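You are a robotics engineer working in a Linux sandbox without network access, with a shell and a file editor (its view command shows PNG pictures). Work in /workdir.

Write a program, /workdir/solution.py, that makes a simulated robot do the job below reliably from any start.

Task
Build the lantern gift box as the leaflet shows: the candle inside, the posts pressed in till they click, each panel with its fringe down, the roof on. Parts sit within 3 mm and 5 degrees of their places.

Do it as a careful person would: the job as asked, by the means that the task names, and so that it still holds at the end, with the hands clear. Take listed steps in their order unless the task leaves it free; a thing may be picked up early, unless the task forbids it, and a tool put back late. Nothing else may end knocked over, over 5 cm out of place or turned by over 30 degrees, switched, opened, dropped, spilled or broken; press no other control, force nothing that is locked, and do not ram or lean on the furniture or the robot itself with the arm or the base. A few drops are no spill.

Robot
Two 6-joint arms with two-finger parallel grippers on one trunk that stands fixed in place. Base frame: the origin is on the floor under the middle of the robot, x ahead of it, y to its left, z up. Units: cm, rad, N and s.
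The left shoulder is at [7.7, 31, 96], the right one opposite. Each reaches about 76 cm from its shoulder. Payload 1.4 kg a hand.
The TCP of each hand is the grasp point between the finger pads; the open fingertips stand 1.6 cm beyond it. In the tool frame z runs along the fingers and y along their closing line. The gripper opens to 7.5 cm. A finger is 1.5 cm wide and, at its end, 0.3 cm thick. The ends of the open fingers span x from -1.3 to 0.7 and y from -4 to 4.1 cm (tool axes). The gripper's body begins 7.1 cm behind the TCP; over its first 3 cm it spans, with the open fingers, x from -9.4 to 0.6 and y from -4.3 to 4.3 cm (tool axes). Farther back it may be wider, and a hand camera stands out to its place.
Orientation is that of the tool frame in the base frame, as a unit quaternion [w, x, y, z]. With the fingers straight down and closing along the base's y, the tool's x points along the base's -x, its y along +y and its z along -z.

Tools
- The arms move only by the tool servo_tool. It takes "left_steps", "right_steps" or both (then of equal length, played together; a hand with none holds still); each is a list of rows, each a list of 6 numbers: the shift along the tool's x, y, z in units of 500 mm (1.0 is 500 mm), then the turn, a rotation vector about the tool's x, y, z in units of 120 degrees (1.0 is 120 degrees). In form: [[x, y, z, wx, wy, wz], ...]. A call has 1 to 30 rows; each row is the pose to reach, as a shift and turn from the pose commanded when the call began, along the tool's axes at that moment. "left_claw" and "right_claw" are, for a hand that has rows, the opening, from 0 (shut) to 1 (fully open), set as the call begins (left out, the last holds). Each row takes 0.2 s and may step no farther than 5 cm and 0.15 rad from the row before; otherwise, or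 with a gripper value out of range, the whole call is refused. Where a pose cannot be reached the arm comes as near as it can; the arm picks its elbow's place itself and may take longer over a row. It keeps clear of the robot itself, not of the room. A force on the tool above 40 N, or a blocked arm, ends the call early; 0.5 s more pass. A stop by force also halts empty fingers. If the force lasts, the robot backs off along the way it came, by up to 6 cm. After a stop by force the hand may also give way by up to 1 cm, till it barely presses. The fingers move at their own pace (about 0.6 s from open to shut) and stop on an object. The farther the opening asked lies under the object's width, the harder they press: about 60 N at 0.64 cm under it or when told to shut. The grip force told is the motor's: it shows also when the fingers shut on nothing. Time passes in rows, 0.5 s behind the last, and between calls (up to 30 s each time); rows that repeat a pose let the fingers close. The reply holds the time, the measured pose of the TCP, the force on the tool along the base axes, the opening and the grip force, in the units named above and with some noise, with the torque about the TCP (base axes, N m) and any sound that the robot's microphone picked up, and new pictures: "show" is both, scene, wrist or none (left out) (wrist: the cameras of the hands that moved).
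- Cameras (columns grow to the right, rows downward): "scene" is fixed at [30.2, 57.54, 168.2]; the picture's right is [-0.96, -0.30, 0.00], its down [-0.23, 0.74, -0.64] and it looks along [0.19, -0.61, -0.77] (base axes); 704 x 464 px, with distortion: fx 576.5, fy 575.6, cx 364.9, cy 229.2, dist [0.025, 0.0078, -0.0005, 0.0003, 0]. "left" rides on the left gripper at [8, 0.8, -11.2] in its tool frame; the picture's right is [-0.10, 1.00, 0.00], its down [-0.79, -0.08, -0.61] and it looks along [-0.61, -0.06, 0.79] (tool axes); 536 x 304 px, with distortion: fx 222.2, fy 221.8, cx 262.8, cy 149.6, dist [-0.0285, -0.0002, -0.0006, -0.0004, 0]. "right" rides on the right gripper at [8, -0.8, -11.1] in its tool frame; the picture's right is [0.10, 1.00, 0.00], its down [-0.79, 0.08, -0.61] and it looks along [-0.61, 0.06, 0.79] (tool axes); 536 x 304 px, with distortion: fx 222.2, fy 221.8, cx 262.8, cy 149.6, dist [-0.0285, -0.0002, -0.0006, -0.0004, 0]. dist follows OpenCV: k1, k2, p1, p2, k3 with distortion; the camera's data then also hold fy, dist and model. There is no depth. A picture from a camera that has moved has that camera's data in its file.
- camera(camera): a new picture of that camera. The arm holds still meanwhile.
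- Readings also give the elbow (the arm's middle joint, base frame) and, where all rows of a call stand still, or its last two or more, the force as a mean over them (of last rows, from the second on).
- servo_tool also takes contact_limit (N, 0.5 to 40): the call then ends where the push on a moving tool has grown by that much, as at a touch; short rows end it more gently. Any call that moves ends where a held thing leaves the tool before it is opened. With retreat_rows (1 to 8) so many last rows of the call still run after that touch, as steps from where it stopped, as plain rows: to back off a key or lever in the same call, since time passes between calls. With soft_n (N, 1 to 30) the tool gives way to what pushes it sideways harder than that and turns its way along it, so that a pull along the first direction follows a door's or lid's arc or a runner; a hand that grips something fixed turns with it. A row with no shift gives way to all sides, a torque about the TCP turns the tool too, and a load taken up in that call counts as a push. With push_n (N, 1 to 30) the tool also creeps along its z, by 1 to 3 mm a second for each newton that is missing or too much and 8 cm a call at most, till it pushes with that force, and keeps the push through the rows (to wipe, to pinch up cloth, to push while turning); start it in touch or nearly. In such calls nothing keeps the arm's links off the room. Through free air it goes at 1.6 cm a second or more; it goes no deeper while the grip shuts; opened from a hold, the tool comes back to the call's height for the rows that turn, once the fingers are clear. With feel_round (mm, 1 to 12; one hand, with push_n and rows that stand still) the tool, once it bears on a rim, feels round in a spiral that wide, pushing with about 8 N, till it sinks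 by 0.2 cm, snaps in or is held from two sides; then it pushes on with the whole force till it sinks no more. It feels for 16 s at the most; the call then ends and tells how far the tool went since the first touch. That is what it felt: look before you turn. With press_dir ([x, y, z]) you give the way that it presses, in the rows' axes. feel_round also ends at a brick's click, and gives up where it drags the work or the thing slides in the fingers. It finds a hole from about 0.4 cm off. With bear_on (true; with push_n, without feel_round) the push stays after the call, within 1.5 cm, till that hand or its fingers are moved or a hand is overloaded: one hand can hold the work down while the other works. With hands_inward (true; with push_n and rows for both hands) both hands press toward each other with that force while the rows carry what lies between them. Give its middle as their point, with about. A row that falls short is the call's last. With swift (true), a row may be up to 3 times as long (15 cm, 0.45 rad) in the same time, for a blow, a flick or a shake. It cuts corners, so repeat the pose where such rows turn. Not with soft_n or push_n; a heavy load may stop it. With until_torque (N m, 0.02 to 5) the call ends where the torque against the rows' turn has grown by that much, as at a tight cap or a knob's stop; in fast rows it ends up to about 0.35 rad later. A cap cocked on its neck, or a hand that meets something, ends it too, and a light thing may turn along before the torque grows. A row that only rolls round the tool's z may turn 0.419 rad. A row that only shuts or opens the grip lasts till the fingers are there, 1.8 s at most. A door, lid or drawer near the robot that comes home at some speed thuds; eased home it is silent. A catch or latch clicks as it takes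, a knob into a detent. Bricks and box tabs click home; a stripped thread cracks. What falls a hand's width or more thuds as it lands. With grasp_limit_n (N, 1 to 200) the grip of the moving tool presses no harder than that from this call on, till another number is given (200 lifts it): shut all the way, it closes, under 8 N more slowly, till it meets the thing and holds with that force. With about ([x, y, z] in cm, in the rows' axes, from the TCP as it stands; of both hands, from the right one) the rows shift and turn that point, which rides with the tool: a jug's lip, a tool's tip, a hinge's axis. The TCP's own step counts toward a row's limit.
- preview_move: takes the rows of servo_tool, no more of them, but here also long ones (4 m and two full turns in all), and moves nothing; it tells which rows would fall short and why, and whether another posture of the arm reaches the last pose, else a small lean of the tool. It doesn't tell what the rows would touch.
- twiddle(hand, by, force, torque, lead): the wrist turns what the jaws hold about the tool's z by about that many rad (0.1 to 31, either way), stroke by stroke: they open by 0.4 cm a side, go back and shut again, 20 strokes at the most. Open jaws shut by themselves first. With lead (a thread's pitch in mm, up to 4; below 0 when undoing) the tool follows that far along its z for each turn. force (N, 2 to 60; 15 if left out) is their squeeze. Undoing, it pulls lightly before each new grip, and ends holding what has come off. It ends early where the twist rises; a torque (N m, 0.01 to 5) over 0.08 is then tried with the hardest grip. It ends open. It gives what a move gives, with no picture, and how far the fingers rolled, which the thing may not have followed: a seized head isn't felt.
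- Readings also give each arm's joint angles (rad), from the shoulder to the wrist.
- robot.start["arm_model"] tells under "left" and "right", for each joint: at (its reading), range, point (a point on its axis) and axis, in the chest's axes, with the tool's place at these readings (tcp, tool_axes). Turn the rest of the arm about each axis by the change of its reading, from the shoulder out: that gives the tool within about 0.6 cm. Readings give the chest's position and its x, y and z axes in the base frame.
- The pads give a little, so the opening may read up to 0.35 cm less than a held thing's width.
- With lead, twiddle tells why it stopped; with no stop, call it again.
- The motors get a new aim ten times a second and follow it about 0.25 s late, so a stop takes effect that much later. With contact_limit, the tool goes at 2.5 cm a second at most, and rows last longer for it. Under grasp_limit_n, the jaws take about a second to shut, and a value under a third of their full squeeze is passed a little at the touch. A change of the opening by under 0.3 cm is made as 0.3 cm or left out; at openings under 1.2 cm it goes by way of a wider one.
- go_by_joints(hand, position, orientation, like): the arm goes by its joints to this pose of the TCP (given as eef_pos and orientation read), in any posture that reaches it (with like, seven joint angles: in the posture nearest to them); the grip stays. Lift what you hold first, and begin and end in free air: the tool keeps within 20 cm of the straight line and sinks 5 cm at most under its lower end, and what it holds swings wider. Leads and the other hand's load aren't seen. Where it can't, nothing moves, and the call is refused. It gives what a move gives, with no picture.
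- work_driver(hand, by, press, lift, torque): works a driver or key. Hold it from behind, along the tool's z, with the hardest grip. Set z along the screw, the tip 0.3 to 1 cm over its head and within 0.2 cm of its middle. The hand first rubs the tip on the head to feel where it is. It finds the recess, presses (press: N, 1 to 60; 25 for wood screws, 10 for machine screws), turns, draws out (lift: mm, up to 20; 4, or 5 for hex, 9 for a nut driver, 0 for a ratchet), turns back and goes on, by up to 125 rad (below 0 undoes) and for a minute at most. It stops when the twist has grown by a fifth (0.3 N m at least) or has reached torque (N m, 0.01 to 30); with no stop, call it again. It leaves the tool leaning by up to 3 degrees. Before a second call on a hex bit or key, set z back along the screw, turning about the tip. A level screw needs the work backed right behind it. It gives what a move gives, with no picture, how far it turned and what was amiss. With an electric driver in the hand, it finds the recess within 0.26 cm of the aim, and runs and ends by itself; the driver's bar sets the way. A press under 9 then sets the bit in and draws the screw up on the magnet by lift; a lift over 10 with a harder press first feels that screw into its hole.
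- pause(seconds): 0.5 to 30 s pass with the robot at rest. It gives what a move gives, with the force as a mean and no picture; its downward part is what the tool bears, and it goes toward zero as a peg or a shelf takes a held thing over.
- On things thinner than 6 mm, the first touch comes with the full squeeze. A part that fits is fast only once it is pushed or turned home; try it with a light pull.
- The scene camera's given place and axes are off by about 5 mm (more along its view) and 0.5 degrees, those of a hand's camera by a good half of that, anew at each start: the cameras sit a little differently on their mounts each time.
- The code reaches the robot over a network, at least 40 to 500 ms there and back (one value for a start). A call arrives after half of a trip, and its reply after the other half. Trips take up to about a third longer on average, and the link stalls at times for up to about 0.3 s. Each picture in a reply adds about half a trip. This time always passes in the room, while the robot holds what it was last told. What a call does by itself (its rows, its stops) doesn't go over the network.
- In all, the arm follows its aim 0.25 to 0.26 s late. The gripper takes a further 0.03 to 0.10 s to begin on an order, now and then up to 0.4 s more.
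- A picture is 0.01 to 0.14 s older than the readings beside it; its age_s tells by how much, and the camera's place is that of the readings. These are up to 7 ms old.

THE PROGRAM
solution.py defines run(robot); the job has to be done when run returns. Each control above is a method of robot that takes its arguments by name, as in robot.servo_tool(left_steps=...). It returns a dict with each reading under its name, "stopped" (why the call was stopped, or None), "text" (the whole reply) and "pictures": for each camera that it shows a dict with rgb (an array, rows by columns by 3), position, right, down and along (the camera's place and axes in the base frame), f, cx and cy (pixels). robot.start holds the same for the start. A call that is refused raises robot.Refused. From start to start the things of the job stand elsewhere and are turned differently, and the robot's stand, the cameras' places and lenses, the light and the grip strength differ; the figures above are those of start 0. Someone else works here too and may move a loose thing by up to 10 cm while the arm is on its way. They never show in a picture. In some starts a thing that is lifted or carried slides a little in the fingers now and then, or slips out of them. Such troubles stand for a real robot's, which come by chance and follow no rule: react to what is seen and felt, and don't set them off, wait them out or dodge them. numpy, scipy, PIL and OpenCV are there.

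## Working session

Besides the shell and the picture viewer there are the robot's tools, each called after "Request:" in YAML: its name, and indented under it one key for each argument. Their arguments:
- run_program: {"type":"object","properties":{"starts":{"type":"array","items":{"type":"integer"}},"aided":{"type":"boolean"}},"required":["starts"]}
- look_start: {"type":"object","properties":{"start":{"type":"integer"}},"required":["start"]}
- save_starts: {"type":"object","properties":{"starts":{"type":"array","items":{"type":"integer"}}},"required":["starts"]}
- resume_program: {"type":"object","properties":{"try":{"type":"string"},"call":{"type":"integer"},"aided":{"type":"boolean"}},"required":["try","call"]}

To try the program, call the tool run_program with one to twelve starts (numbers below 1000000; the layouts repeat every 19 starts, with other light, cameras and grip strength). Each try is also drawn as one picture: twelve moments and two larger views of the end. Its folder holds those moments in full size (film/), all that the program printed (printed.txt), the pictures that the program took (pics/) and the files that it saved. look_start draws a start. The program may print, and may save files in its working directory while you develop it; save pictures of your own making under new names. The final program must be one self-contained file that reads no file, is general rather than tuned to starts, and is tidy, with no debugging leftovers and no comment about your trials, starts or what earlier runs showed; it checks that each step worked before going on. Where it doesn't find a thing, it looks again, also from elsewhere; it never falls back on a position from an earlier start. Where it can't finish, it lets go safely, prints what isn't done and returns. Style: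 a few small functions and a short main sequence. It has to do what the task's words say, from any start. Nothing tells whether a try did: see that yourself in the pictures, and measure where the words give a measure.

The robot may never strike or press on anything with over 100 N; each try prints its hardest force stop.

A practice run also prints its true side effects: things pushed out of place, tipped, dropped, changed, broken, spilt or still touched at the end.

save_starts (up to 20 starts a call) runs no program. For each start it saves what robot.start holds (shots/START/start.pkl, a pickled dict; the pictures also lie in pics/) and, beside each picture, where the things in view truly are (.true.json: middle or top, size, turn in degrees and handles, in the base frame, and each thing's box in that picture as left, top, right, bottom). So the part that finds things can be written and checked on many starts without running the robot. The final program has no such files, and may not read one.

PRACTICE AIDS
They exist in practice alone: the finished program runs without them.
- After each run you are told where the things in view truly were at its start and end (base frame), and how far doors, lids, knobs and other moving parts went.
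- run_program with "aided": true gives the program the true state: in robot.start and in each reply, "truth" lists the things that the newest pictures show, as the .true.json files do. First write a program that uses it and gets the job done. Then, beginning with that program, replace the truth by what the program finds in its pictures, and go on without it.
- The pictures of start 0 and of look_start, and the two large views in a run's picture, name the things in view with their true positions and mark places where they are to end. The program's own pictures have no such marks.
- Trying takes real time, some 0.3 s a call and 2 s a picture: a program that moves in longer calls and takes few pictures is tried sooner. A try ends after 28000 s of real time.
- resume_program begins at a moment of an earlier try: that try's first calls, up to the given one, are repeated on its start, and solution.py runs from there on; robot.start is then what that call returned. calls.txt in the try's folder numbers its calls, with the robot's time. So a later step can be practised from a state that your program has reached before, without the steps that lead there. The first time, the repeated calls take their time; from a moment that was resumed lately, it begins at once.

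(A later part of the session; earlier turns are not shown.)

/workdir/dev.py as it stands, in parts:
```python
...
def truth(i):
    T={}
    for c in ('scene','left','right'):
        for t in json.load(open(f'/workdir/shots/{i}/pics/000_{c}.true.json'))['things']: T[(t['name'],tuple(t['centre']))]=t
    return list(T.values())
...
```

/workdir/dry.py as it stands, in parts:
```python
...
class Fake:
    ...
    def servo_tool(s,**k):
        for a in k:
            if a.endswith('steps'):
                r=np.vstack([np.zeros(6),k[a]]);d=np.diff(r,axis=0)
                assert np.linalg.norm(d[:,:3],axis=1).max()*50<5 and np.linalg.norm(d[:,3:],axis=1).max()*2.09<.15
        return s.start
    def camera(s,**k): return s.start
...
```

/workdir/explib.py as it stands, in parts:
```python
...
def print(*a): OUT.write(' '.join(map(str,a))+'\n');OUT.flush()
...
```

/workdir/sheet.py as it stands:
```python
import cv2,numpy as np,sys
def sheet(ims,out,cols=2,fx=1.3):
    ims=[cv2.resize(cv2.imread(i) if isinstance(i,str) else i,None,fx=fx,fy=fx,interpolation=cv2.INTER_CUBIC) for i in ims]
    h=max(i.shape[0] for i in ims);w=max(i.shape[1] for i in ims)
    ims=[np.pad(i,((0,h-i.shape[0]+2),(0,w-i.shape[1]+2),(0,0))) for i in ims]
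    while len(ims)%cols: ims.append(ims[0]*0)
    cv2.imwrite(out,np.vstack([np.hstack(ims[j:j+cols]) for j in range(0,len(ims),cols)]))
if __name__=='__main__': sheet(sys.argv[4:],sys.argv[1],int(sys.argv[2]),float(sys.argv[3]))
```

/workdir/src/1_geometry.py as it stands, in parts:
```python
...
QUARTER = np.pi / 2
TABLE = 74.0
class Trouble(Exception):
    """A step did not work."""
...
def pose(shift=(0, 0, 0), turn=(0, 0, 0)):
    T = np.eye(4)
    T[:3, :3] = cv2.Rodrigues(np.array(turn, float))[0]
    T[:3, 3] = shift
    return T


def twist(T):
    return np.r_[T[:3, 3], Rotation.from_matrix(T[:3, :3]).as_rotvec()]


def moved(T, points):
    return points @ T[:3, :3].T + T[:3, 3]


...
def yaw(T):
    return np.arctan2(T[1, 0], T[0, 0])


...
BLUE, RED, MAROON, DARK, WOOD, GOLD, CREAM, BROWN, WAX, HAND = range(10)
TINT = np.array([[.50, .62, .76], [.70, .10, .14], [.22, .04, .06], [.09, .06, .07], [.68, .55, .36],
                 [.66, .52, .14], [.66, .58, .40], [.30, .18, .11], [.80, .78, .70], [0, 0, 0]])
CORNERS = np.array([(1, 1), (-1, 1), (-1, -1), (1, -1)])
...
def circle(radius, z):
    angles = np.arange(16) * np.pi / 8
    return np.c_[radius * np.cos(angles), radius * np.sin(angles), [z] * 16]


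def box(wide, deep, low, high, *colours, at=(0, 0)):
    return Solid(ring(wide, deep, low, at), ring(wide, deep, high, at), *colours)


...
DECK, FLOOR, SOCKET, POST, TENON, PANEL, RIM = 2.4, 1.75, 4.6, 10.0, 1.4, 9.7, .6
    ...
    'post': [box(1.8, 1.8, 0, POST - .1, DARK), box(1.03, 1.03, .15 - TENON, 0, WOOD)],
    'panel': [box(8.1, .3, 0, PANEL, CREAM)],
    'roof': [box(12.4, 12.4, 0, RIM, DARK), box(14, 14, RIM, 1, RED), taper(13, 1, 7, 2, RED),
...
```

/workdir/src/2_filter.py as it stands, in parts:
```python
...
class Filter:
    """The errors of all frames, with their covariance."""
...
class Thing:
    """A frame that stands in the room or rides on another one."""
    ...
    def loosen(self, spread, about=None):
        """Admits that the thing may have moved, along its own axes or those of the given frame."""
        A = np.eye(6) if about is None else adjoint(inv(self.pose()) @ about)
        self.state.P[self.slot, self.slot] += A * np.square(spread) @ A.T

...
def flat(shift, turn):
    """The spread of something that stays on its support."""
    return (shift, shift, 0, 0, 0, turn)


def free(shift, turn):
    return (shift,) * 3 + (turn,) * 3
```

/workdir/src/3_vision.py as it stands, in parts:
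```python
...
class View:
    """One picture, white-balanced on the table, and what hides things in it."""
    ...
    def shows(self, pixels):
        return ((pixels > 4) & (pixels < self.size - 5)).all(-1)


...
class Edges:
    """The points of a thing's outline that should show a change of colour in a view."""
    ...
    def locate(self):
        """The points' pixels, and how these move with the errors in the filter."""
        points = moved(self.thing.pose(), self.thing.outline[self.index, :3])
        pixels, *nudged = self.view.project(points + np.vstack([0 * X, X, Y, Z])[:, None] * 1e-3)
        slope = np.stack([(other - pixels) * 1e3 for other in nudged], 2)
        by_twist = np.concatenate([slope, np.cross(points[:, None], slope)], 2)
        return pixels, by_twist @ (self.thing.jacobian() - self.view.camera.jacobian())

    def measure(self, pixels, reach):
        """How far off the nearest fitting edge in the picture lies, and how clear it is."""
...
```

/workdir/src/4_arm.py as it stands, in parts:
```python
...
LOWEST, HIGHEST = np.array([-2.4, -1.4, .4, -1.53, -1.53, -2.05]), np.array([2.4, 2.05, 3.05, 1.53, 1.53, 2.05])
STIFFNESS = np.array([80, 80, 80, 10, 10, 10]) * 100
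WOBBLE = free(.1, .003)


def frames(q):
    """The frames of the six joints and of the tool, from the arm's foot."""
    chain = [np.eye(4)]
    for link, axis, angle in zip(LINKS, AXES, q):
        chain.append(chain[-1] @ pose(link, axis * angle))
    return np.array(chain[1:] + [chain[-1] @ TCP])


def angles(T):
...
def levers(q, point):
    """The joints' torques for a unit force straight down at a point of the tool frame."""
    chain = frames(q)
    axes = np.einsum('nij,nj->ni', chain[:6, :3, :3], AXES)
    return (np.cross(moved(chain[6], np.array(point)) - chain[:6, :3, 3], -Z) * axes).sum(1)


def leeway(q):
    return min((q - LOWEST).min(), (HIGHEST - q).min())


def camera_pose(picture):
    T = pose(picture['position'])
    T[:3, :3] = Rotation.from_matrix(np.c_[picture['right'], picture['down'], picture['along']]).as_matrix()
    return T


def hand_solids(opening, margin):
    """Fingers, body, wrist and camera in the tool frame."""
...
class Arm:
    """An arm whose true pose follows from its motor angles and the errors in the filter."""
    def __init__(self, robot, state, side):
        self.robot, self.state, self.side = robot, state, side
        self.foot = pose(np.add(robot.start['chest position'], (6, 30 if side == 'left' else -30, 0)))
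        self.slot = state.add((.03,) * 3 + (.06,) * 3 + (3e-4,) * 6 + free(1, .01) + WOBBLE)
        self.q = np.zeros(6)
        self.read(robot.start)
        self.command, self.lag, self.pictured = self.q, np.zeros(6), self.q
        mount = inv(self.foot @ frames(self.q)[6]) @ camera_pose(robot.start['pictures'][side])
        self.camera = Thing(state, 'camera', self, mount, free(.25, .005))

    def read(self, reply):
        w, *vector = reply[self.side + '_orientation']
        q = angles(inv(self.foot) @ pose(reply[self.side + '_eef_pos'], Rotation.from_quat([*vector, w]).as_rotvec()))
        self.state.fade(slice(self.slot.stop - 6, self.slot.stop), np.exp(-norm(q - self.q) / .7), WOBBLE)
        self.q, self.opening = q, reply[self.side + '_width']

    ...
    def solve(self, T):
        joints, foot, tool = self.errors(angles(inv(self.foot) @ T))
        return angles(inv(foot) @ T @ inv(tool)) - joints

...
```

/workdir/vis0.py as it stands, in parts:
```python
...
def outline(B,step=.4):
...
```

View /workdir/v/a.png

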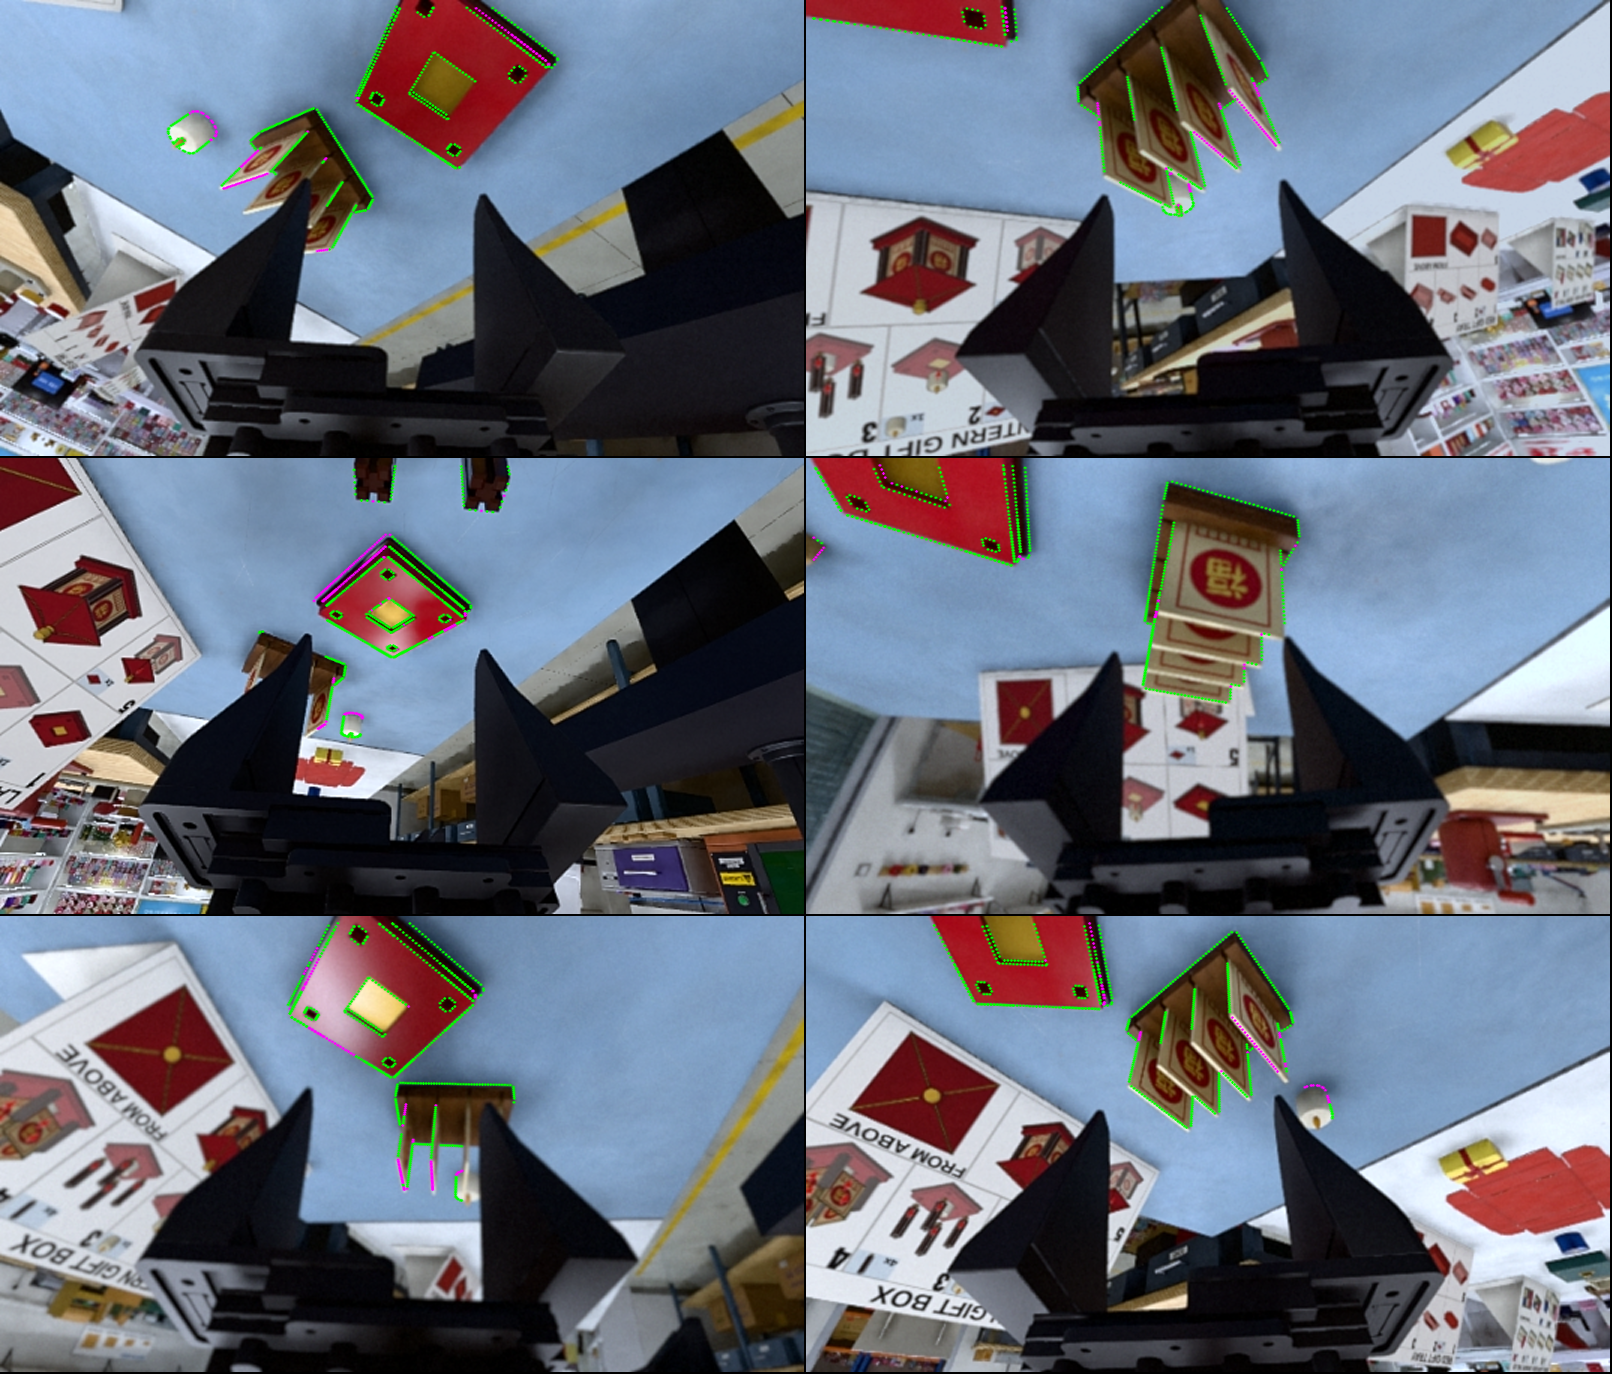

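```bash
cd /workdir && python3 - <<'E'
import re
s=open('src/1_geometry.py').read()
s=s.replace("[.80, .78, .70], [0, 0, 0]","[.68, .67, .61], [0, 0, 0]").replace("box(8.1, .3, 0, PANEL, CREAM)","box(8.1, .3, 0, PANEL, WAX, CREAM)")
open('src/1_geometry.py','w').write(s)
s=open('src/4_arm.py').read()
s=s.replace("self.command, self.lag, self.pictured = self.q, np.zeros(6), self.q","self.command, self.lag, self.load = self.q, np.zeros(6), None")
s=s.replace('''WOBBLE = free(.1, .003)
''','''WOBBLE = free(.1, .003)
RUN_UP = np.array([.02, -.02, -.02, .04, -.03, .03])
ROW_UNITS = np.repeat([50, 2 * np.pi / 3], 3)
''')
s=s.replace('''def camera_pose(picture):''','''def between(a, b, step):
    """Motor angles from a to b, so close that the tool goes at most a step from one to the next."""
    change = twist(inv(frames(a)[6]) @ frames(b)[6])
    if norm(change[:3]) < step and norm(change[3:]) < .035 * step + .01 and abs(b - a).max() < .2:
        return [b]
    return between(a, (a + b) / 2, step) + between((a + b) / 2, b, step)


def pointing(heading, lean):
    """The tool with its fingers down, leaning so that they point toward the heading."""
    return pose(turn=heading * Z) @ pose(turn=(np.pi - lean) * Y)


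def raised(T, height):
    return pose(height * Z) @ T


def camera_pose(picture):''')
s+='''
    def follow(self, path, step=3.5, **options):
        """Moves through these motor angles. Returns why it stopped early, if it did."""
        commands = [self.command]
        for q in path:
            commands += between(commands[-1], np.clip(q + self.lag, LOWEST, HIGHEST), step)
        self.heard = ''
        for first in range(1, len(commands), 30):
            part, back = commands[first:first + 30], inv(frames(self.command)[6])
            rows = [(twist(back @ frames(q)[6]) / ROW_UNITS).tolist() for q in part]
            reply = self.robot.servo_tool(**{self.side + '_steps': rows}, **options)
            self.read(reply)
            self.heard += reply['text']
            if reply['stopped'] or 'reach' in reply['text']:
                self.command = self.q + self.lag
                return reply['stopped'] or 'out of reach'
            self.command = part[-1]
        return None

    def line(self, T, step=1.5, **options):
        start = self.pose(self.command - self.lag)
        change = twist(inv(start) @ T)
        count = int(norm(change[:3]) / 1.2) + 1
        path = [self.solve(start @ pose(*(change * (i + 1) / count).reshape(2, 3))) for i in range(count)]
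        return self.follow(path, step, **options)

    def settle(self, T):
        """Comes to rest with every joint arriving from the same side, so that friction always acts alike."""
        q = self.solve(T)
        stopped = self.follow([q + RUN_UP * share for share in (1, 1, .6, .3, .1, 0, 0)])
        if not stopped:
            self.lag = np.clip(self.command - self.q, -.08, .08)
        return stopped

    def grip(self, opening, force=200):
        self.follow([self.command - self.lag], **{self.side + '_claw': opening / 7.5}, grasp_limit_n=force)

    def press(self, point, force):
        """Pushes straight down at a point of the tool frame, by aiming beyond with the springy joints."""
        q = self.q
        give = force * levers(q, point) / STIFFNESS
        shares = np.r_[np.linspace(0, 1, 9), 1, 1, .6, .3, 0]
        return self.follow([q + share * give for share in shares])
'''
open('src/4_arm.py','w').write(s)
E
cat > src/5_bench.py <<'E'


# ---------------------------------------------------------------- the workbench: looking and moving about

UPRIGHT = free(.04, .006)
HAND_CAMERA = box(6, 5, -15, -9, HAND, at=(8.5, 0))


class Bench:
    """Both arms and all things on the table."""

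    def __init__(self, robot):
        self.robot, self.state = robot, Filter()
        self.arms = [Arm(robot, self.state, side) for side in ('left', 'right')]
        self.camera = Thing(self.state, 'camera', None, camera_pose(robot.start['pictures']['scene']), free(.5, .009))
        self.base, self.stand, self.rack, self.roof, self.candle = self.loose = [
            Thing(self.state, kind) for kind in ('base', 'stand', 'rack', 'roof', 'candle')]
        self.posts = [Thing(self.state, 'post', self.stand, pose((*at, 2.2)), UPRIGHT) for at in CORNERS * 2.8]
        self.panels = [Thing(self.state, 'panel', self.rack, pose((0, at, .8)), UPRIGHT) for at in (-5.55, -1.85, 1.85, 5.55)]

    def things(self):
        return [thing for thing in self.loose + self.posts + self.panels if thing.root().local is not None]

    def group(self, root):
        return [thing for thing in self.things() if thing.root() is root]

    def track(self, view, root):
        """Fits a thing and all that rides on it to the view; a poor fit is taken back."""
        x, P = self.state.x.copy(), self.state.P.copy()
        match = fit(view, self.group(root), self.things())
        if match is None or match < .55:
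            self.state.x, self.state.P = x, P
        return match

    def look(self, arm=None):
        """Takes a picture and corrects all that it shows."""
        name = arm.side if arm else 'scene'
        reply = self.robot.camera(camera=name)
        for each in self.arms:
            each.read(reply)
        blinds = [(hand_solids(each.opening, .4), each.pose()) for each in self.arms]
        view = View(reply['pictures'][name], arm.camera if arm else self.camera, blinds)
        for thing in self.things():
            thing.match = None
        for root in [thing for thing in self.things() if thing.root() is thing]:
            root.loosen(flat(.02, .002))
            root.seen = self.track(view, root)
        return view

    def room(self, points, ignore=()):
        """How far these points are from the table and from all things on it."""
        gaps = [points[:, 2].min() - TABLE + 1]
        for thing in self.things():
            if thing not in ignore and not isinstance(thing.root().parent, Arm):
                local = moved(inv(thing.pose()), points)
                local = local[norm(local, axis=1) < 16]
                gaps += [(local @ s.planes[:, :3].T + s.planes[:, 3]).max(1).min() for s in thing.solids if len(local)]
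        return min(gaps)

    def climb(self, arm, T, level):
        """Motor angles that take the tool straight up to a level, leaning where it would else not reach."""
        path, foot = [arm.solve(T)], arm.load.local[:3, 3] if arm.load else 0 * Z
        while T[2, 3] < level:
            T = raised(T, 1.5)
            for _ in range(12):
                if leeway(arm.solve(T)) > .04:
                    break
                pivot = pose(moved(T, foot))
                outward = np.cross(pivot[:3, 3] - arm.foot[:3, 3], Z)
                T = pivot @ pose(turn=.04 * outward / norm(outward)) @ inv(pivot) @ T
            else:
                break
            path.append(arm.solve(T))
        return path

    def travel(self, arm, goal):
        """Goes up, across and down to the goal, no higher than it takes to clear everything."""
        start, points, routes = arm.pose(), hand_points(arm.opening), []
        if arm.load:
            points = np.vstack([points, moved(inv(start) @ arm.load.pose(), arm.load.outline[::2, :3])])
        for level in np.arange(min(start[2, 3], goal[2, 3]), 108, 2):
            up, down = self.climb(arm, start, level), self.climb(arm, goal, level)[::-1]
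            gap = min(self.room(moved(arm.pose(q), points)) for q in [up[-1]] + between(up[-1], down[0], 3))
            routes.append((gap, up[2::2] + [up[-1], down[0]] + down[1:]))
            if gap > 2:
                break
        stopped = arm.follow(max(routes, key=lambda route: route[0])[1])
        if stopped:
            raise Trouble(stopped)

    def park(self, arm):
        outward = .95 * np.sign(arm.foot[1, 3])
        self.travel(arm, arm.foot @ pose(turn=outward * Z) @ pose((27, 0, 4)) @ pointing(0, .35))

    def align(self, arm, goal, within):
        """Settles at a goal that depends on what is seen, till what is seen agrees."""
        for _ in range(5):
            stopped = arm.settle(goal())
            if stopped:
                raise Trouble(stopped)
            self.look(arm)
            tip = arm.load.local if arm.load else np.eye(4)
            miss = (goal() @ tip - arm.pose() @ tip)[:3, 3]
            if norm(miss * (1, 1, .4)) < within:
                break


def hand_points(opening):
    return np.vstack([solid.outline[::4, :3] for solid in hand_solids(opening, 0) + [HAND_CAMERA]])
E
cat > dbg.py <<'E'


# ================= development only
import pickle, time, traceback
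np.set_printoptions(precision=2, suppress=True, linewidth=200)
OUT = open('out.txt', 'w'); CALLS = []
def say(*a): OUT.write(' '.join(f'{x:.2f}' if isinstance(x, float) else str(x) for x in a) + '\n'); OUT.flush()
NAMES = dict(base='lantern base', stand='lantern post', rack='lantern panel', roof='lantern roof', candle='battery candle')
class Spy:
    def __init__(s, robot):
        s.r, s.start, s.Refused, s.truth = robot, robot.start, robot.Refused, {}; CALLS.append(('start', {}, robot.start)); s.note(robot.start)
    def note(s, r):
        T = r.get('truth') or []
        if isinstance(T, dict): T = T.get('things', [])
        for n in set(t['name'] for t in T): s.truth[n] = [t for t in T if t['name'] == n]
    def __getattr__(s, name):
        def call(**k):
            r = getattr(s.r, name)(**k); CALLS.append((name, k, r)); s.note(r)
            extra = {a: b for a, b in r.items() if not (a in ('stopped', 'text', 'clock', 'truth', 'pictures') or a.startswith(('left', 'right', 'chest')))}
            if r['stopped'] or extra: say('   !', len(CALLS) - 1, r['stopped'], extra)
            return r
        return call
def overlay(v, things, fx=1.5):
    im = cv2.resize(np.clip(v.image[..., ::-1] * 255, 0, 255).astype(np.uint8), None, fx=fx, fy=fx, interpolation=cv2.INTER_CUBIC)
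    bodies = v.blinds + [(t.solids, t.pose()) for t in things]
    for t in things:
        e = Edges(v, t, bodies)
        if not len(e.index): continue
        u, _ = e.locate(); off, cl = e.measure(u, 2)
        for a, ok in zip(u, (abs(off) < 1) & (cl > .3)): cv2.circle(im, tuple((((a + .5) * fx - .5) * 16).astype(int)), 11, (0, 255, 0) if ok else (255, 0, 255), -1, cv2.LINE_AA, 4)
    return im
SHOTS = []
_look = Bench.look
def look(self, arm=None, *a, **k):
    v = _look(self, arm, *a, **k); n = len(CALLS) - 1
    cv2.imwrite(f'o{n:03d}.jpg', overlay(v, self.things()))
    SHOTS.append((n, v.camera.pose(), v.blinds and [(e.opening, e.pose()) for e in self.arms], [(t.kind, t.pose(), self.things().index(t.root()), isinstance(t.parent, Arm)) for t in self.things()]))
    say('  look', n, arm.side[0] if arm else 's', ' '.join(f'{t.kind[:2]}{t.seen:.2f}' for t in self.things() if t.root() is t and getattr(t, 'seen', None) is not None),
        *(['held', twist(inv(arm.load.taken) @ arm.load.local @ pose(*self.state.x[arm.load.slot].reshape(2, 3))) * [1, 1, 1, 57, 57, 57]] if arm and arm.load and hasattr(arm.load, 'taken') else []))
    return v
Bench.look = look
_settle = Arm.settle
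def settle(self, T, *a, **k):
    s = _settle(self, T, *a, **k); say('  settle', len(CALLS) - 1, (self.pose() - T)[:3, 3], 'lag', self.lag * 1000); return s
Arm.settle = settle
def place_by_truth(b):
    for t in b.loose:
        L = b.robot.truth.get(NAMES[t.kind])
        if L: c = np.mean([a['centre'] for a in L], 0); t.put(None, pose([c[0], c[1], 74], Z * np.radians(L[0]['yaw'])), flat(.5, .03))
def tell(b, *kinds):
    for k in kinds:
        say('   true', k, [(t['centre'], t['yaw'], t['tilt']) for t in b.robot.truth.get(NAMES.get(k, 'lantern ' + k), [])])
_run = run
def run(robot):
    try: _run(Spy(robot))
    except Exception: say(traceback.format_exc()); raise
    finally:
        say('calls', len(CALLS), 'clock', CALLS[-1][2]['clock'], 'cpu', time.process_time())
        pickle.dump((CALLS, SHOTS), open('log.pkl', 'wb'))
E
cat > mk.sh <<'E'
#!/bin/bash
# mk.sh [experiment.py] : builds solution.py with the debug wrapper; mk.sh final : without
cd /workdir
if [ "$1" = final ]; then cat src/*.py > solution.py; else cat src/*.py $1 dbg.py > solution.py; fi
E
chmod +x mk.sh
cat > e.py <<'E'

def run(robot):
    b=Bench(robot);place_by_truth(b);L,R=b.arms
    for a in b.arms: b.park(a)
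    b.look()
    for a in b.arms:
        s=np.sign(a.foot[1,3])
        for x,y,h,th in((30,30,-.3,.35),(32,16,-.9,.3),(36,12,.1,.4)):
            b.travel(a,pose((x,y*s,98))@pointing(h*s,th));b.look(a)
        b.park(a)
    base=b.base;opts=[]
    for a,k,side,lean in product(b.arms,range(4),(1,-1),np.radians([5,15,25,35,45,52])):
        G=pose(turn=k*QUARTER*Z)@pose((0,side*4.25,FLOOR))@pointing(0,lean)@pose((-.5*np.sin(lean),0,-1.6))
        goal=pose((35,0,74),Z*QUARTER*round(yaw(base.pose())/QUARTER))
        Q=[a.solve(raised(T@G,h)) for T in(base.pose(),goal) for h in(0,3)]
        if min(map(leeway,Q))>.06 and b.room(moved(base.pose()@G,hand_points(6)),[base])>1: opts.append((lean+.1*max(abs(q[5]) for q in Q),a,G,goal))
    c,a,G,goal=min(opts,key=lambda o:o[0]);say(a.side,c)
    a.grip(6);b.travel(a,raised(base.pose()@G,6));b.look(a)
    b.align(a,lambda:raised(base.pose()@G,2),.15)
    say(a.line(raised(base.pose()@G,-.6),step=.6),(a.pose()-base.pose()@G)[:3,3]);b.look(a);say((a.pose()-base.pose()@G)[:3,3])
    a.line(a.pose());a.grip(0);say('w',a.opening,(a.pose()-base.pose()@G)[:3,3])
    base.put(a,inv(a.pose())@base.pose(),free(.3,.03));a.load=base;base.taken=base.local;b.look(a)
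    a.line(raised(a.pose(),3));base.loosen(free(.2,.03));b.look(a);tell(b,'base');say(twist(base.pose()))
    held=lambda:inv(a.pose())@base.pose()
    b.travel(a,raised(goal@inv(held()),2.5));base.loosen(free(.2,.03));b.look(a);tell(b,'base');say(twist(base.pose()),a.opening)
    a.line(raised(a.pose(),10));base.loosen(free(.2,.03));b.look(a);b.look();tell(b,'base');say(twist(base.pose()),a.opening)
    a.line(raised(goal@inv(held()),-.3));a.grip(6)
    T=base.pose();base.put(None,pose((*T[:2,3],74),Z*yaw(T)),flat(.4,.04));a.load=None
    a.line(raised(a.pose(),5));b.look(a);b.park(a);tell(b,'base');say(twist(base.pose()))
E
./mk.sh e.py
```

```text
(no output)
```

Request:
run_program:
  starts: [10,3]
  aided: true

```text
start 10: the program crashed; ended at 5 s after 3 calls; force stops 0; side effects: none; picture: runs/008_start10/film.png
truly, at the start (base frame, cm): lantern base middle [52.0, 9.5, 75.2], turned 33.0 degrees; battery candle middle [51.0, 46.1, 76.8], turned -34.0 degrees; lantern panel middle [44.0, 29.2, 79.6], turned -105.0 degrees; lantern panel middle [47.6, 28.3, 79.6], turned -105.0 degrees; lantern panel middle [51.1, 27.3, 79.6], turned -105.0 degrees; lantern panel middle [54.7, 26.4, 79.6], turned -105.0 degrees; lantern roof middle [60.2, -33.5, 77.5], turned 65.0 degrees; lantern post middle [47.1, -6.9, 80.5], turned -76.0 degrees; lantern post middle [52.5, -5.6, 80.5], turned -76.0 degrees; lantern post middle [48.4, -12.3, 80.5], turned -76.0 degrees; lantern post middle [53.8, -11.0, 80.5], turned -76.0 degrees; panel rack middle [49.3, 27.8, 75.2], turned -105.0 degrees; yellow gift soap middle [44.0, 76.5, 75.6], turned 0.0 degrees
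truly, at the end (base frame, cm): lantern base middle [52.0, 9.5, 75.2], turned 33.0 degrees; battery candle middle [51.0, 46.1, 76.8], turned -34.0 degrees; lantern panel middle [44.0, 29.2, 79.6], turned -105.0 degrees; lantern panel middle [47.6, 28.3, 79.6], turned -105.0 degrees; lantern panel middle [51.1, 27.3, 79.6], turned -105.0 degrees; lantern panel middle [54.7, 26.4, 79.6], turned -105.0 degrees; lantern roof middle [60.2, -33.5, 77.5], turned 65.0 degrees; lantern post middle [47.1, -6.9, 80.5], turned -76.0 degrees; lantern post middle [52.5, -5.6, 80.5], turned -76.0 degrees; lantern post middle [48.4, -12.3, 80.5], turned -76.0 degrees; lantern post middle [53.8, -11.0, 80.5], turned -76.0 degrees; yellow gift soap middle [44.0, 76.5, 75.6], turned 0.0 degrees; panel rack middle [49.3, 27.8, 75.2], turned -105.0 degrees
Traceback (most recent call last):
  File "solution.py", line 693, in run
    try: _run(Spy(robot))
         ~~~~^^^^^^^^^^^^
  File "solution.py", line 614, in run
    b.look()
    ~~~~~~^^
  File "solution.py", line 673, in look
    v = _look(self, arm, *a, **k); n = len(CALLS) - 1
  File "solution.py", line 540, in look
    each.read(reply)
    ~~~~~~~~~^^^^^^^
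  File "solution.py", line 431, in read
    w, *vector = reply[self.side + '_orientation']
                 ~~~~~^^^^^^^^^^^^^^^^^^^^^^^^^^^^
KeyError: 'left_orientation'

During handling of the above exception, another exception occurred:

Traceback (most recent call last):
  File "solution.py", line 696, in run
    say('calls', len(CALLS), 'clock', CALLS[-1][2]['clock'], 'cpu', time.process_time())
                                      ~~~~~~~~~~~~^^^^^^^^^
KeyError: 'clock'

start 3: the program crashed; ended at 6 s after 3 calls; force stops 0; side effects: none; picture: runs/008_start3/film.png
truly, at the start (base frame, cm): lantern base middle [48.5, 5.6, 75.2], turned -27.0 degrees; battery candle middle [46.8, 43.7, 76.8], turned 23.0 degrees; lantern panel middle [54.4, 26.7, 79.6], turned -109.0 degrees; lantern panel middle [57.9, 25.5, 79.6], turned -109.0 degrees; lantern panel middle [61.4, 24.3, 79.6], turned -109.0 degrees; lantern panel middle [65.0, 23.2, 79.6], turned -109.0 degrees; lantern roof middle [57.0, -40.3, 77.5], turned 70.0 degrees; lantern post middle [48.9, -16.2, 80.5], turned -76.0 degrees; lantern post middle [54.3, -14.8, 80.5], turned -76.0 degrees; lantern post middle [50.2, -21.6, 80.5], turned -76.0 degrees; lantern post middle [55.6, -20.3, 80.5], turned -76.0 degrees; yellow gift soap middle [49.0, 71.5, 75.6], turned 0.0 degrees; panel rack middle [59.7, 24.9, 75.2], turned -109.0 degrees; post stand middle [52.2, -18.2, 75.1], turned -76.0 degrees
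truly, at the end (base frame, cm): lantern base middle [48.5, 5.6, 75.2], turned -27.0 degrees; battery candle middle [46.8, 43.7, 76.8], turned 23.0 degrees; lantern panel middle [54.4, 26.7, 79.6], turned -109.0 degrees; lantern panel middle [57.9, 25.5, 79.6], turned -109.0 degrees; lantern panel middle [61.4, 24.3, 79.6], turned -109.0 degrees; lantern panel middle [65.0, 23.2, 79.6], turned -109.0 degrees; lantern roof middle [57.0, -40.3, 77.5], turned 70.0 degrees; lantern post middle [48.9, -16.2, 80.5], turned -76.0 degrees; lantern post middle [54.3, -14.8, 80.5], turned -76.0 degrees; lantern post middle [50.2, -21.6, 80.5], turned -76.0 degrees; lantern post middle [55.6, -20.3, 80.5], turned -76.0 degrees; yellow gift soap middle [49.0, 71.5, 75.6], turned 0.0 degrees
Traceback (most recent call last):
  File "solution.py", line 693, in run
    try: _run(Spy(robot))
         ~~~~^^^^^^^^^^^^
  File "solution.py", line 614, in run
    b.look()
    ~~~~~~^^
  File "solution.py", line 673, in look
    v = _look(self, arm, *a, **k); n = len(CALLS) - 1
  File "solution.py", line 540, in look
    each.read(reply)
    ~~~~~~~~~^^^^^^^
  File "solution.py", line 431, in read
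    w, *vector = reply[self.side + '_orientation']
                 ~~~~~^^^^^^^^^^^^^^^^^^^^^^^^^^^^
KeyError: 'left_orientation'

During handling of the above exception, another exception occurred:

Traceback (most recent call last):
  File "solution.py", line 696, in run
    say('calls', len(CALLS), 'clock', CALLS[-1][2]['clock'], 'cpu', time.process_time())
                                      ~~~~~~~~~~~~^^^^^^^^^
KeyError: 'clock'
```

```bash
cd /workdir && python3 - <<'E'
s=open('src/5_bench.py').read()
s=s.replace('''        name = arm.side if arm else 'scene'
        reply = self.robot.camera(camera=name)
        for each in self.arms:
            each.read(reply)
''','''        name = arm.side if arm else 'scene'
        if arm:
            reply = self.robot.servo_tool(**{name + '_steps': [[0] * 6]}, show='wrist')
            arm.read(reply)
        else:
            reply = self.robot.camera(camera=name)
''')
open('src/5_bench.py','w').write(s)
s=open('dbg.py').read()
s=s.replace("CALLS[-1][2]['clock']","CALLS[-1][2].get('clock')")
open('dbg.py','w').write(s)
E
./mk.sh e.py
```

```text
(no output)
```

Request:
run_program:
  starts: [10]
  aided: true

```text
start 10: the program ran to its end; ended at 92 s after 44 calls; force stops 0; side effects: none; picture: runs/009_start10/film.png
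truly, at the start (base frame, cm): lantern base middle [52.0, 9.5, 75.2], turned 33.0 degrees; battery candle middle [51.0, 46.1, 76.8], turned -34.0 degrees; lantern panel middle [44.0, 29.2, 79.6], turned -105.0 degrees; lantern panel middle [47.6, 28.3, 79.6], turned -105.0 degrees; lantern panel middle [51.1, 27.3, 79.6], turned -105.0 degrees; lantern panel middle [54.7, 26.4, 79.6], turned -105.0 degrees; lantern roof middle [60.2, -33.5, 77.5], turned 65.0 degrees; lantern post middle [47.1, -6.9, 80.5], turned -76.0 degrees; lantern post middle [52.5, -5.6, 80.5], turned -76.0 degrees; lantern post middle [48.4, -12.3, 80.5], turned -76.0 degrees; lantern post middle [53.8, -11.0, 80.5], turned -76.0 degrees; panel rack middle [49.3, 27.8, 75.2], turned -105.0 degrees; yellow gift soap middle [44.0, 76.5, 75.6], turned 0.0 degrees
truly, at the end (base frame, cm): lantern base middle [34.1, 0.4, 75.2], turned 0.0 degrees; battery candle middle [51.0, 46.1, 76.8], turned -34.0 degrees; lantern panel middle [44.0, 29.2, 79.6], turned -105.0 degrees; lantern panel middle [47.6, 28.3, 79.6], turned -105.0 degrees; lantern panel middle [51.1, 27.3, 79.6], turned -105.0 degrees; lantern panel middle [54.7, 26.4, 79.6], turned -105.0 degrees; lantern roof middle [60.2, -33.5, 77.5], turned 65.0 degrees; lantern post middle [47.1, -6.9, 80.5], turned -76.0 degrees; lantern post middle [52.5, -5.6, 80.5], turned -76.0 degrees; lantern post middle [48.4, -12.3, 80.5], turned -76.0 degrees; lantern post middle [53.8, -11.0, 80.5], turned -76.0 degrees; panel rack middle [49.3, 27.8, 75.2], turned -105.0 degrees
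```

```bash
cd /workdir && cat $(ls -d runs/* | tail -1)/out.txt
```

```text
   ! 3 None {'taken': ''}
  look 3 s ba0.91 st0.95 ra0.95 ro0.72 ca0.70
  look 5 l ba0.87 st0.99 ra0.97 ro0.88 ca0.77
  look 7 l ba0.84 st0.99 ra0.97 ro0.87
  look 9 l ba0.92 st0.99 ra0.98 ro0.84 ca0.70
  look 12 r ba0.88 st0.98 ra0.84 ro0.65 ca0.80
  look 14 r ba0.90 st0.97 ra0.87 ro0.70
  look 16 r ba0.84 st0.94 ra0.95 ro0.65
left 0.16
  look 20 l ba0.91 st0.96
  settle 21 [-0.09  0.01  0.54] lag [  0.63  23.22 -22.96   7.71   1.48  -4.74]
  look 22 l ba0.90 st0.98
  settle 23 [ 0.15 -0.04 -0.3 ] lag [-1.87  1.13  8.14 -6.79  7.24 -8.13]
  look 24 l ba0.87 st0.98
  settle 25 [ 0.03 -0.    0.07] lag [-1.48  1.31 10.41 -8.12  4.7  -5.39]
  look 26 l ba0.88 st0.96
None [-0.16 -0.03 -0.37]
  look 28 l ba0.83 st1.00
[-0.2  -0.05 -0.38]
w 4.11 [-0.05 -0.   -0.38]
  look 31 l ba0.84 held [-0.15 -0.01 -0.01 -0.07 -0.02  0.14]
  look 33 l ba0.83 st1.00 held [-0.16 -0.01 -0.01 -0.12 -0.01  0.13]
   true base [([50.8, 9.9, 76.1], 33.0, 3)]
[50.78  9.89 74.98  0.03  0.03  0.58]
  look 35 l ba0.84 st0.98 ro0.34 held [-0.15  0.02 -0.01 -0.03 -0.02  0.34]
   true base [([34.4, 0.3, 76.8], 0.0, 1)]
[34.35  0.29 75.65  0.01  0.02  0.  ] 4.11
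  look 37 l ba0.83 st0.97 ro0.74 held [-0.14  0.02  0.01  0.05  0.09  0.37]
   ! 38 None {'taken': ''}
  look 38 s ba0.91 st0.96 ra0.93 ro0.76 ca0.78
   true base [([33.8, 0.6, 85.5], 0.0, 3)]
[33.79  0.59 84.39  0.04  0.05  0.01] 4.11
  look 42 l ba0.90 st0.99 ro0.38
   true base [([34.1, 0.4, 75.2], 0.0, 0)]
[34.15  0.31 74.    0.    0.    0.  ]
calls 45 clock 91.60 cpu 7.48
```

```bash
cd /workdir && cat > rp.py <<'E'
import glob,pickle,sys
for f in sorted(glob.glob('/workdir/src/*.py')): exec(open(f).read())
np.set_printoptions(precision=2,suppress=True,linewidth=200)
from sheet import sheet
def rdir(n,st=None): return sorted(glob.glob(f'/workdir/runs/{n:03d}_start'+('*' if st is None else str(st))))[0]
def load(n,st=None): return pickle.load(open(rdir(n,st)+'/log.pkl','rb'))
def tool(r,s):
    w,*v=r[s+'_orientation'];return pose(r[s+'_eef_pos'],Rotation.from_quat([*v,w]).as_rotvec())
def lags(C,s):
    foot=pose((6,30 if s=='left' else -30,96));T=tool(C[0][2],s)
    for i,(n,k,r) in enumerate(C):
        if s+'_steps' in k:
            T=T@pose(*(np.array(k[s+'_steps'][-1])*ROW_UNITS).reshape(2,3));q=angles(inv(foot)@tool(r,s));c=angles(inv(foot)@T)
            print(i,len(k[s+'_steps']),'q',(q*1000).round(),'lag',((c-q)*1000).round(),r[s+'_ft_force'])
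E
python3 -c "
from rp import *
C,S=load(9);lags(C,'left');lags(C,'right')"
```

```text
1 9 q [ 948. -164. 1896. 1061.   -1.    6.] lag [ 3.  2. -4.  0.  1. -5.] [1.6, 1.6, 1.9]
4 17 q [  18. -272. 2052. 1028. -105.  296.] lag [ 2. -2.  5. -3. -3.  6.] [0.6, 0.2, -0.2]
5 1 q [  18. -272. 2052. 1027. -103.  298.] lag [ 3. -2.  4. -2. -5.  5.] [0.4, -0.1, -0.3]
6 9 q [-482.   -2. 1828. 1061. -169.  432.] lag [  1.  11. -14.   5.  -1.   1.] [-2.1, 1.5, -1.1]
7 1 q [-484.    2. 1822. 1063. -167.  431.] lag [ 3.  7. -8.  4. -3.  3.] [-0.8, -0.3, -0.5]
8 9 q [-563.  144. 1669. 1028.  182. -593.] lag [-4.  4. -5.  2.  8. -5.] [-0.9, 0.3, 0.8]
9 1 q [-564.  143. 1670. 1027.  181. -592.] lag [-3.  4. -6.  2.  9. -6.] [0.2, 0.4, 0.0]
10 17 q [ 922. -139. 1874. 1077.  -32.    1.] lag [ 7. -5.  1.  7. -6.  9.] [0.7, 2.3, 1.4]
18 1 q [ 920. -139. 1875. 1077.  -30.   -0.] lag [ 9. -5. -0.  7. -7. 11.] [0.9, 0.2, 0.0]
19 28 q [-502. 1069.  757. 1260.  -97.  519.] lag [  1.  24. -32.   8.   0.   3.] [2.6, -2.0, 0.2]
20 1 q [-500. 1069.  757. 1258.  -97.  521.] lag [ -0.  24. -32.  10.   1.   1.] [-1.0, 0.0, 0.4]
21 7 q [-501. 1087.  871. 1123.  -97.  522.] lag [  1.  23. -23.   8.   1.  -5.] [0.1, 1.2, 0.2]
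22 1 q [-501. 1087.  871. 1123.  -97.  522.] lag [  1.  23. -23.   8.   1.  -5.] [-1.0, 0.3, 0.8]
23 7 q [-499. 1128.  826. 1139. -101.  520.] lag [-2.  1.  8. -7.  7. -8.] [-1.3, 1.7, -0.6]
24 1 q [-499. 1128.  826. 1139. -101.  520.] lag [-2.  1.  8. -7.  7. -8.] [-1.2, 0.8, -0.6]
25 7 q [-502. 1106.  855. 1125.  -92.  514.] lag [-1.  1. 10. -8.  5. -5.] [-0.6, 1.2, 0.3]
26 1 q [-502. 1106.  856. 1124.  -92.  514.] lag [-1.  2.  9. -7.  5. -5.] [-1.0, -0.3, 0.5]
27 6 q [-504. 1125.  917. 1044.  -92.  512.] lag [ 1. 13. -3. -5.  2. -2.] [-2.5, 1.6, 2.3]
28 1 q [-504. 1125.  917. 1044.  -92.  512.] lag [ 1. 13. -3. -5.  2. -2.] [-1.1, 0.8, 2.3]
29 1 q [-506. 1118.  929. 1035.  -90.  511.] lag [-0.  8. -2.  1.  3. -5.] [2.0, -0.7, 1.3]
30 1 q [-504. 1114.  938. 1022.  -84.  507.] lag [ -1.  12. -10.  14.  -3.  -1.] [3.1, -0.9, 1.2]
31 1 q [-504. 1114.  938. 1022.  -84.  507.] lag [ -1.  12. -10.  14.  -3.  -1.] [2.3, -0.4, 0.6]
32 3 q [-504. 1109.  906. 1105.  -88.  507.] lag [ -2. -30.  -9.  -4.   9.  -5.] [-0.7, 1.0, -3.0]
33 1 q [-504. 1110.  906. 1104.  -88.  507.] lag [ -2. -30.  -9.  -3.   9.  -5.] [-0.4, -0.8, -4.9]
34 21 q [-903.  689. 1664.  748. -110.  689.] lag [  5. -13.   1.  -4.  14.   0.] [-0.1, 0.3, -1.0]
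35 1 q [-903.  689. 1663.  749. -111.  690.] lag [  4. -13.   2.  -5.  14.  -0.] [-0.5, -0.1, -3.0]
36 8 q [-904.  565. 1493. 1073. -120.  686.] lag [  1. -17.  -9.   1.  14.  -0.] [0.4, -0.3, -3.6]
37 1 q [-904.  565. 1493. 1072. -120.  686.] lag [  1. -18.  -9.   2.  14.  -0.] [1.3, 0.0, -2.4]
39 11 q [-905.  711. 1706.  677. -108.  687.] lag [  6.  17.  -3. -30.   7.   7.] [-3.3, 0.8, 5.0]
40 1 q [-906.  708. 1709.  661. -110.  686.] lag [  6.  19.  -7. -14.   9.   8.] [-1.3, 0.3, 1.1]
41 5 q [-908.  612. 1677.  798. -109.  684.] lag [  1.   1. -16.  12.   3.  -3.] [1.2, 0.5, -0.6]
42 1 q [-908.  612. 1677.  798. -109.  684.] lag [  1.   1. -17.  12.   3.  -3.] [-0.2, 0.1, 0.3]
43 30 q [ 752.  -61. 1860. 1046.  -41.   74.] lag [ 9. -8.  3.  4. -1.  0.] [0.8, 0.8, 2.1]
44 3 q [ 922. -133. 1879. 1068.  -32.    6.] lag [11. -7.  2.  9. -4.  6.] [-0.8, -1.2, -1.0]
2 9 q [-951. -163. 1888. 1067.    2.   -4.] lag [ 1.  1.  4. -5. -2.  4.] [3.0, -1.5, 1.0]
11 17 q [ -21. -264. 2047. 1026.  107. -294.] lag [  0. -10.   9.  -1.   2.  -8.] [2.1, 0.2, 1.5]
12 1 q [ -19. -268. 2052. 1024.  109. -298.] lag [-2. -6.  5.  1. -1. -5.] [0.1, 0.4, 0.4]
13 9 q [ 476.  -15. 1847. 1045.  145. -397.] lag [-1.  3. -5.  3.  6. -7.] [-0.9, -0.9, -0.8]
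14 1 q [ 476.  -15. 1847. 1045.  145. -398.] lag [-1.  3. -5.  3.  6. -6.] [-0.6, -0.7, -0.9]
15 9 q [ 571.  128. 1704. 1004. -212.  636.] lag [  1.   5. -10.   5.  -2.   3.] [-0.3, -1.3, 0.3]
16 1 q [ 572.  127. 1703. 1006. -212.  637.] lag [-0.  6. -9.  4. -2.  2.] [-0.2, -1.4, -0.5]
17 17 q [-953. -146. 1881. 1071.   14.    4.] lag [ -5. -11.  11.  -3.   8.  -5.] [1.7, 0.0, 1.8]
```

```bash
cd /workdir && cat > e.py <<'E'

def run(robot):
    b=Bench(robot);L,R=b.arms;rng=np.random.default_rng(0)
    for t in b.loose: t.put(None,pose((200,0,74)),flat(0,0))
    for a in b.arms: b.park(a)
    prof=dict(A=(1,1,.6,.3,.1,0,0),B=(3,3,2.2,1.5,1,.6,.3,.1,0,0),C=(3,-2.2,1.6,-1.1,.7,-.4,.2,0,0),D=(2.5,2.5,0,0),E=(3,3,2.5,2,1.5,1,.5,0,0),F=(2,-1,1,-1,1,-.5,.5,0,0))
    for a,T in((R,pose((38,0,93))@pointing(0,.35)),(L,pose((36,5,97))@pointing(-1.5,.3)),(R,pose((59,-30,93))@pointing(0,.6))):
        b.travel(a,T);say(a.side,a.q)
        for n,sh in prof.items():
            E=[];G=[]
            for i in range(7):
                q=a.solve(pose(rng.normal(size=3)*.15)@T);a.follow([q+RUN_UP*s for s in sh]);E.append(moved(a.pose(),8*Z)-moved(a.pose(q),8*Z));G.append(q-a.q)
            E=np.array(E)*10;say(n,'mean',E.mean(0),'sd',E.std(0),'first',E[0]-E[1:].mean(0),'lag',(np.mean(G,0)*1e3).round(),(np.std(G,0)*1e3).round(1))
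        b.park(a)
E
./mk.sh e.py
```

```text
(no output)
```

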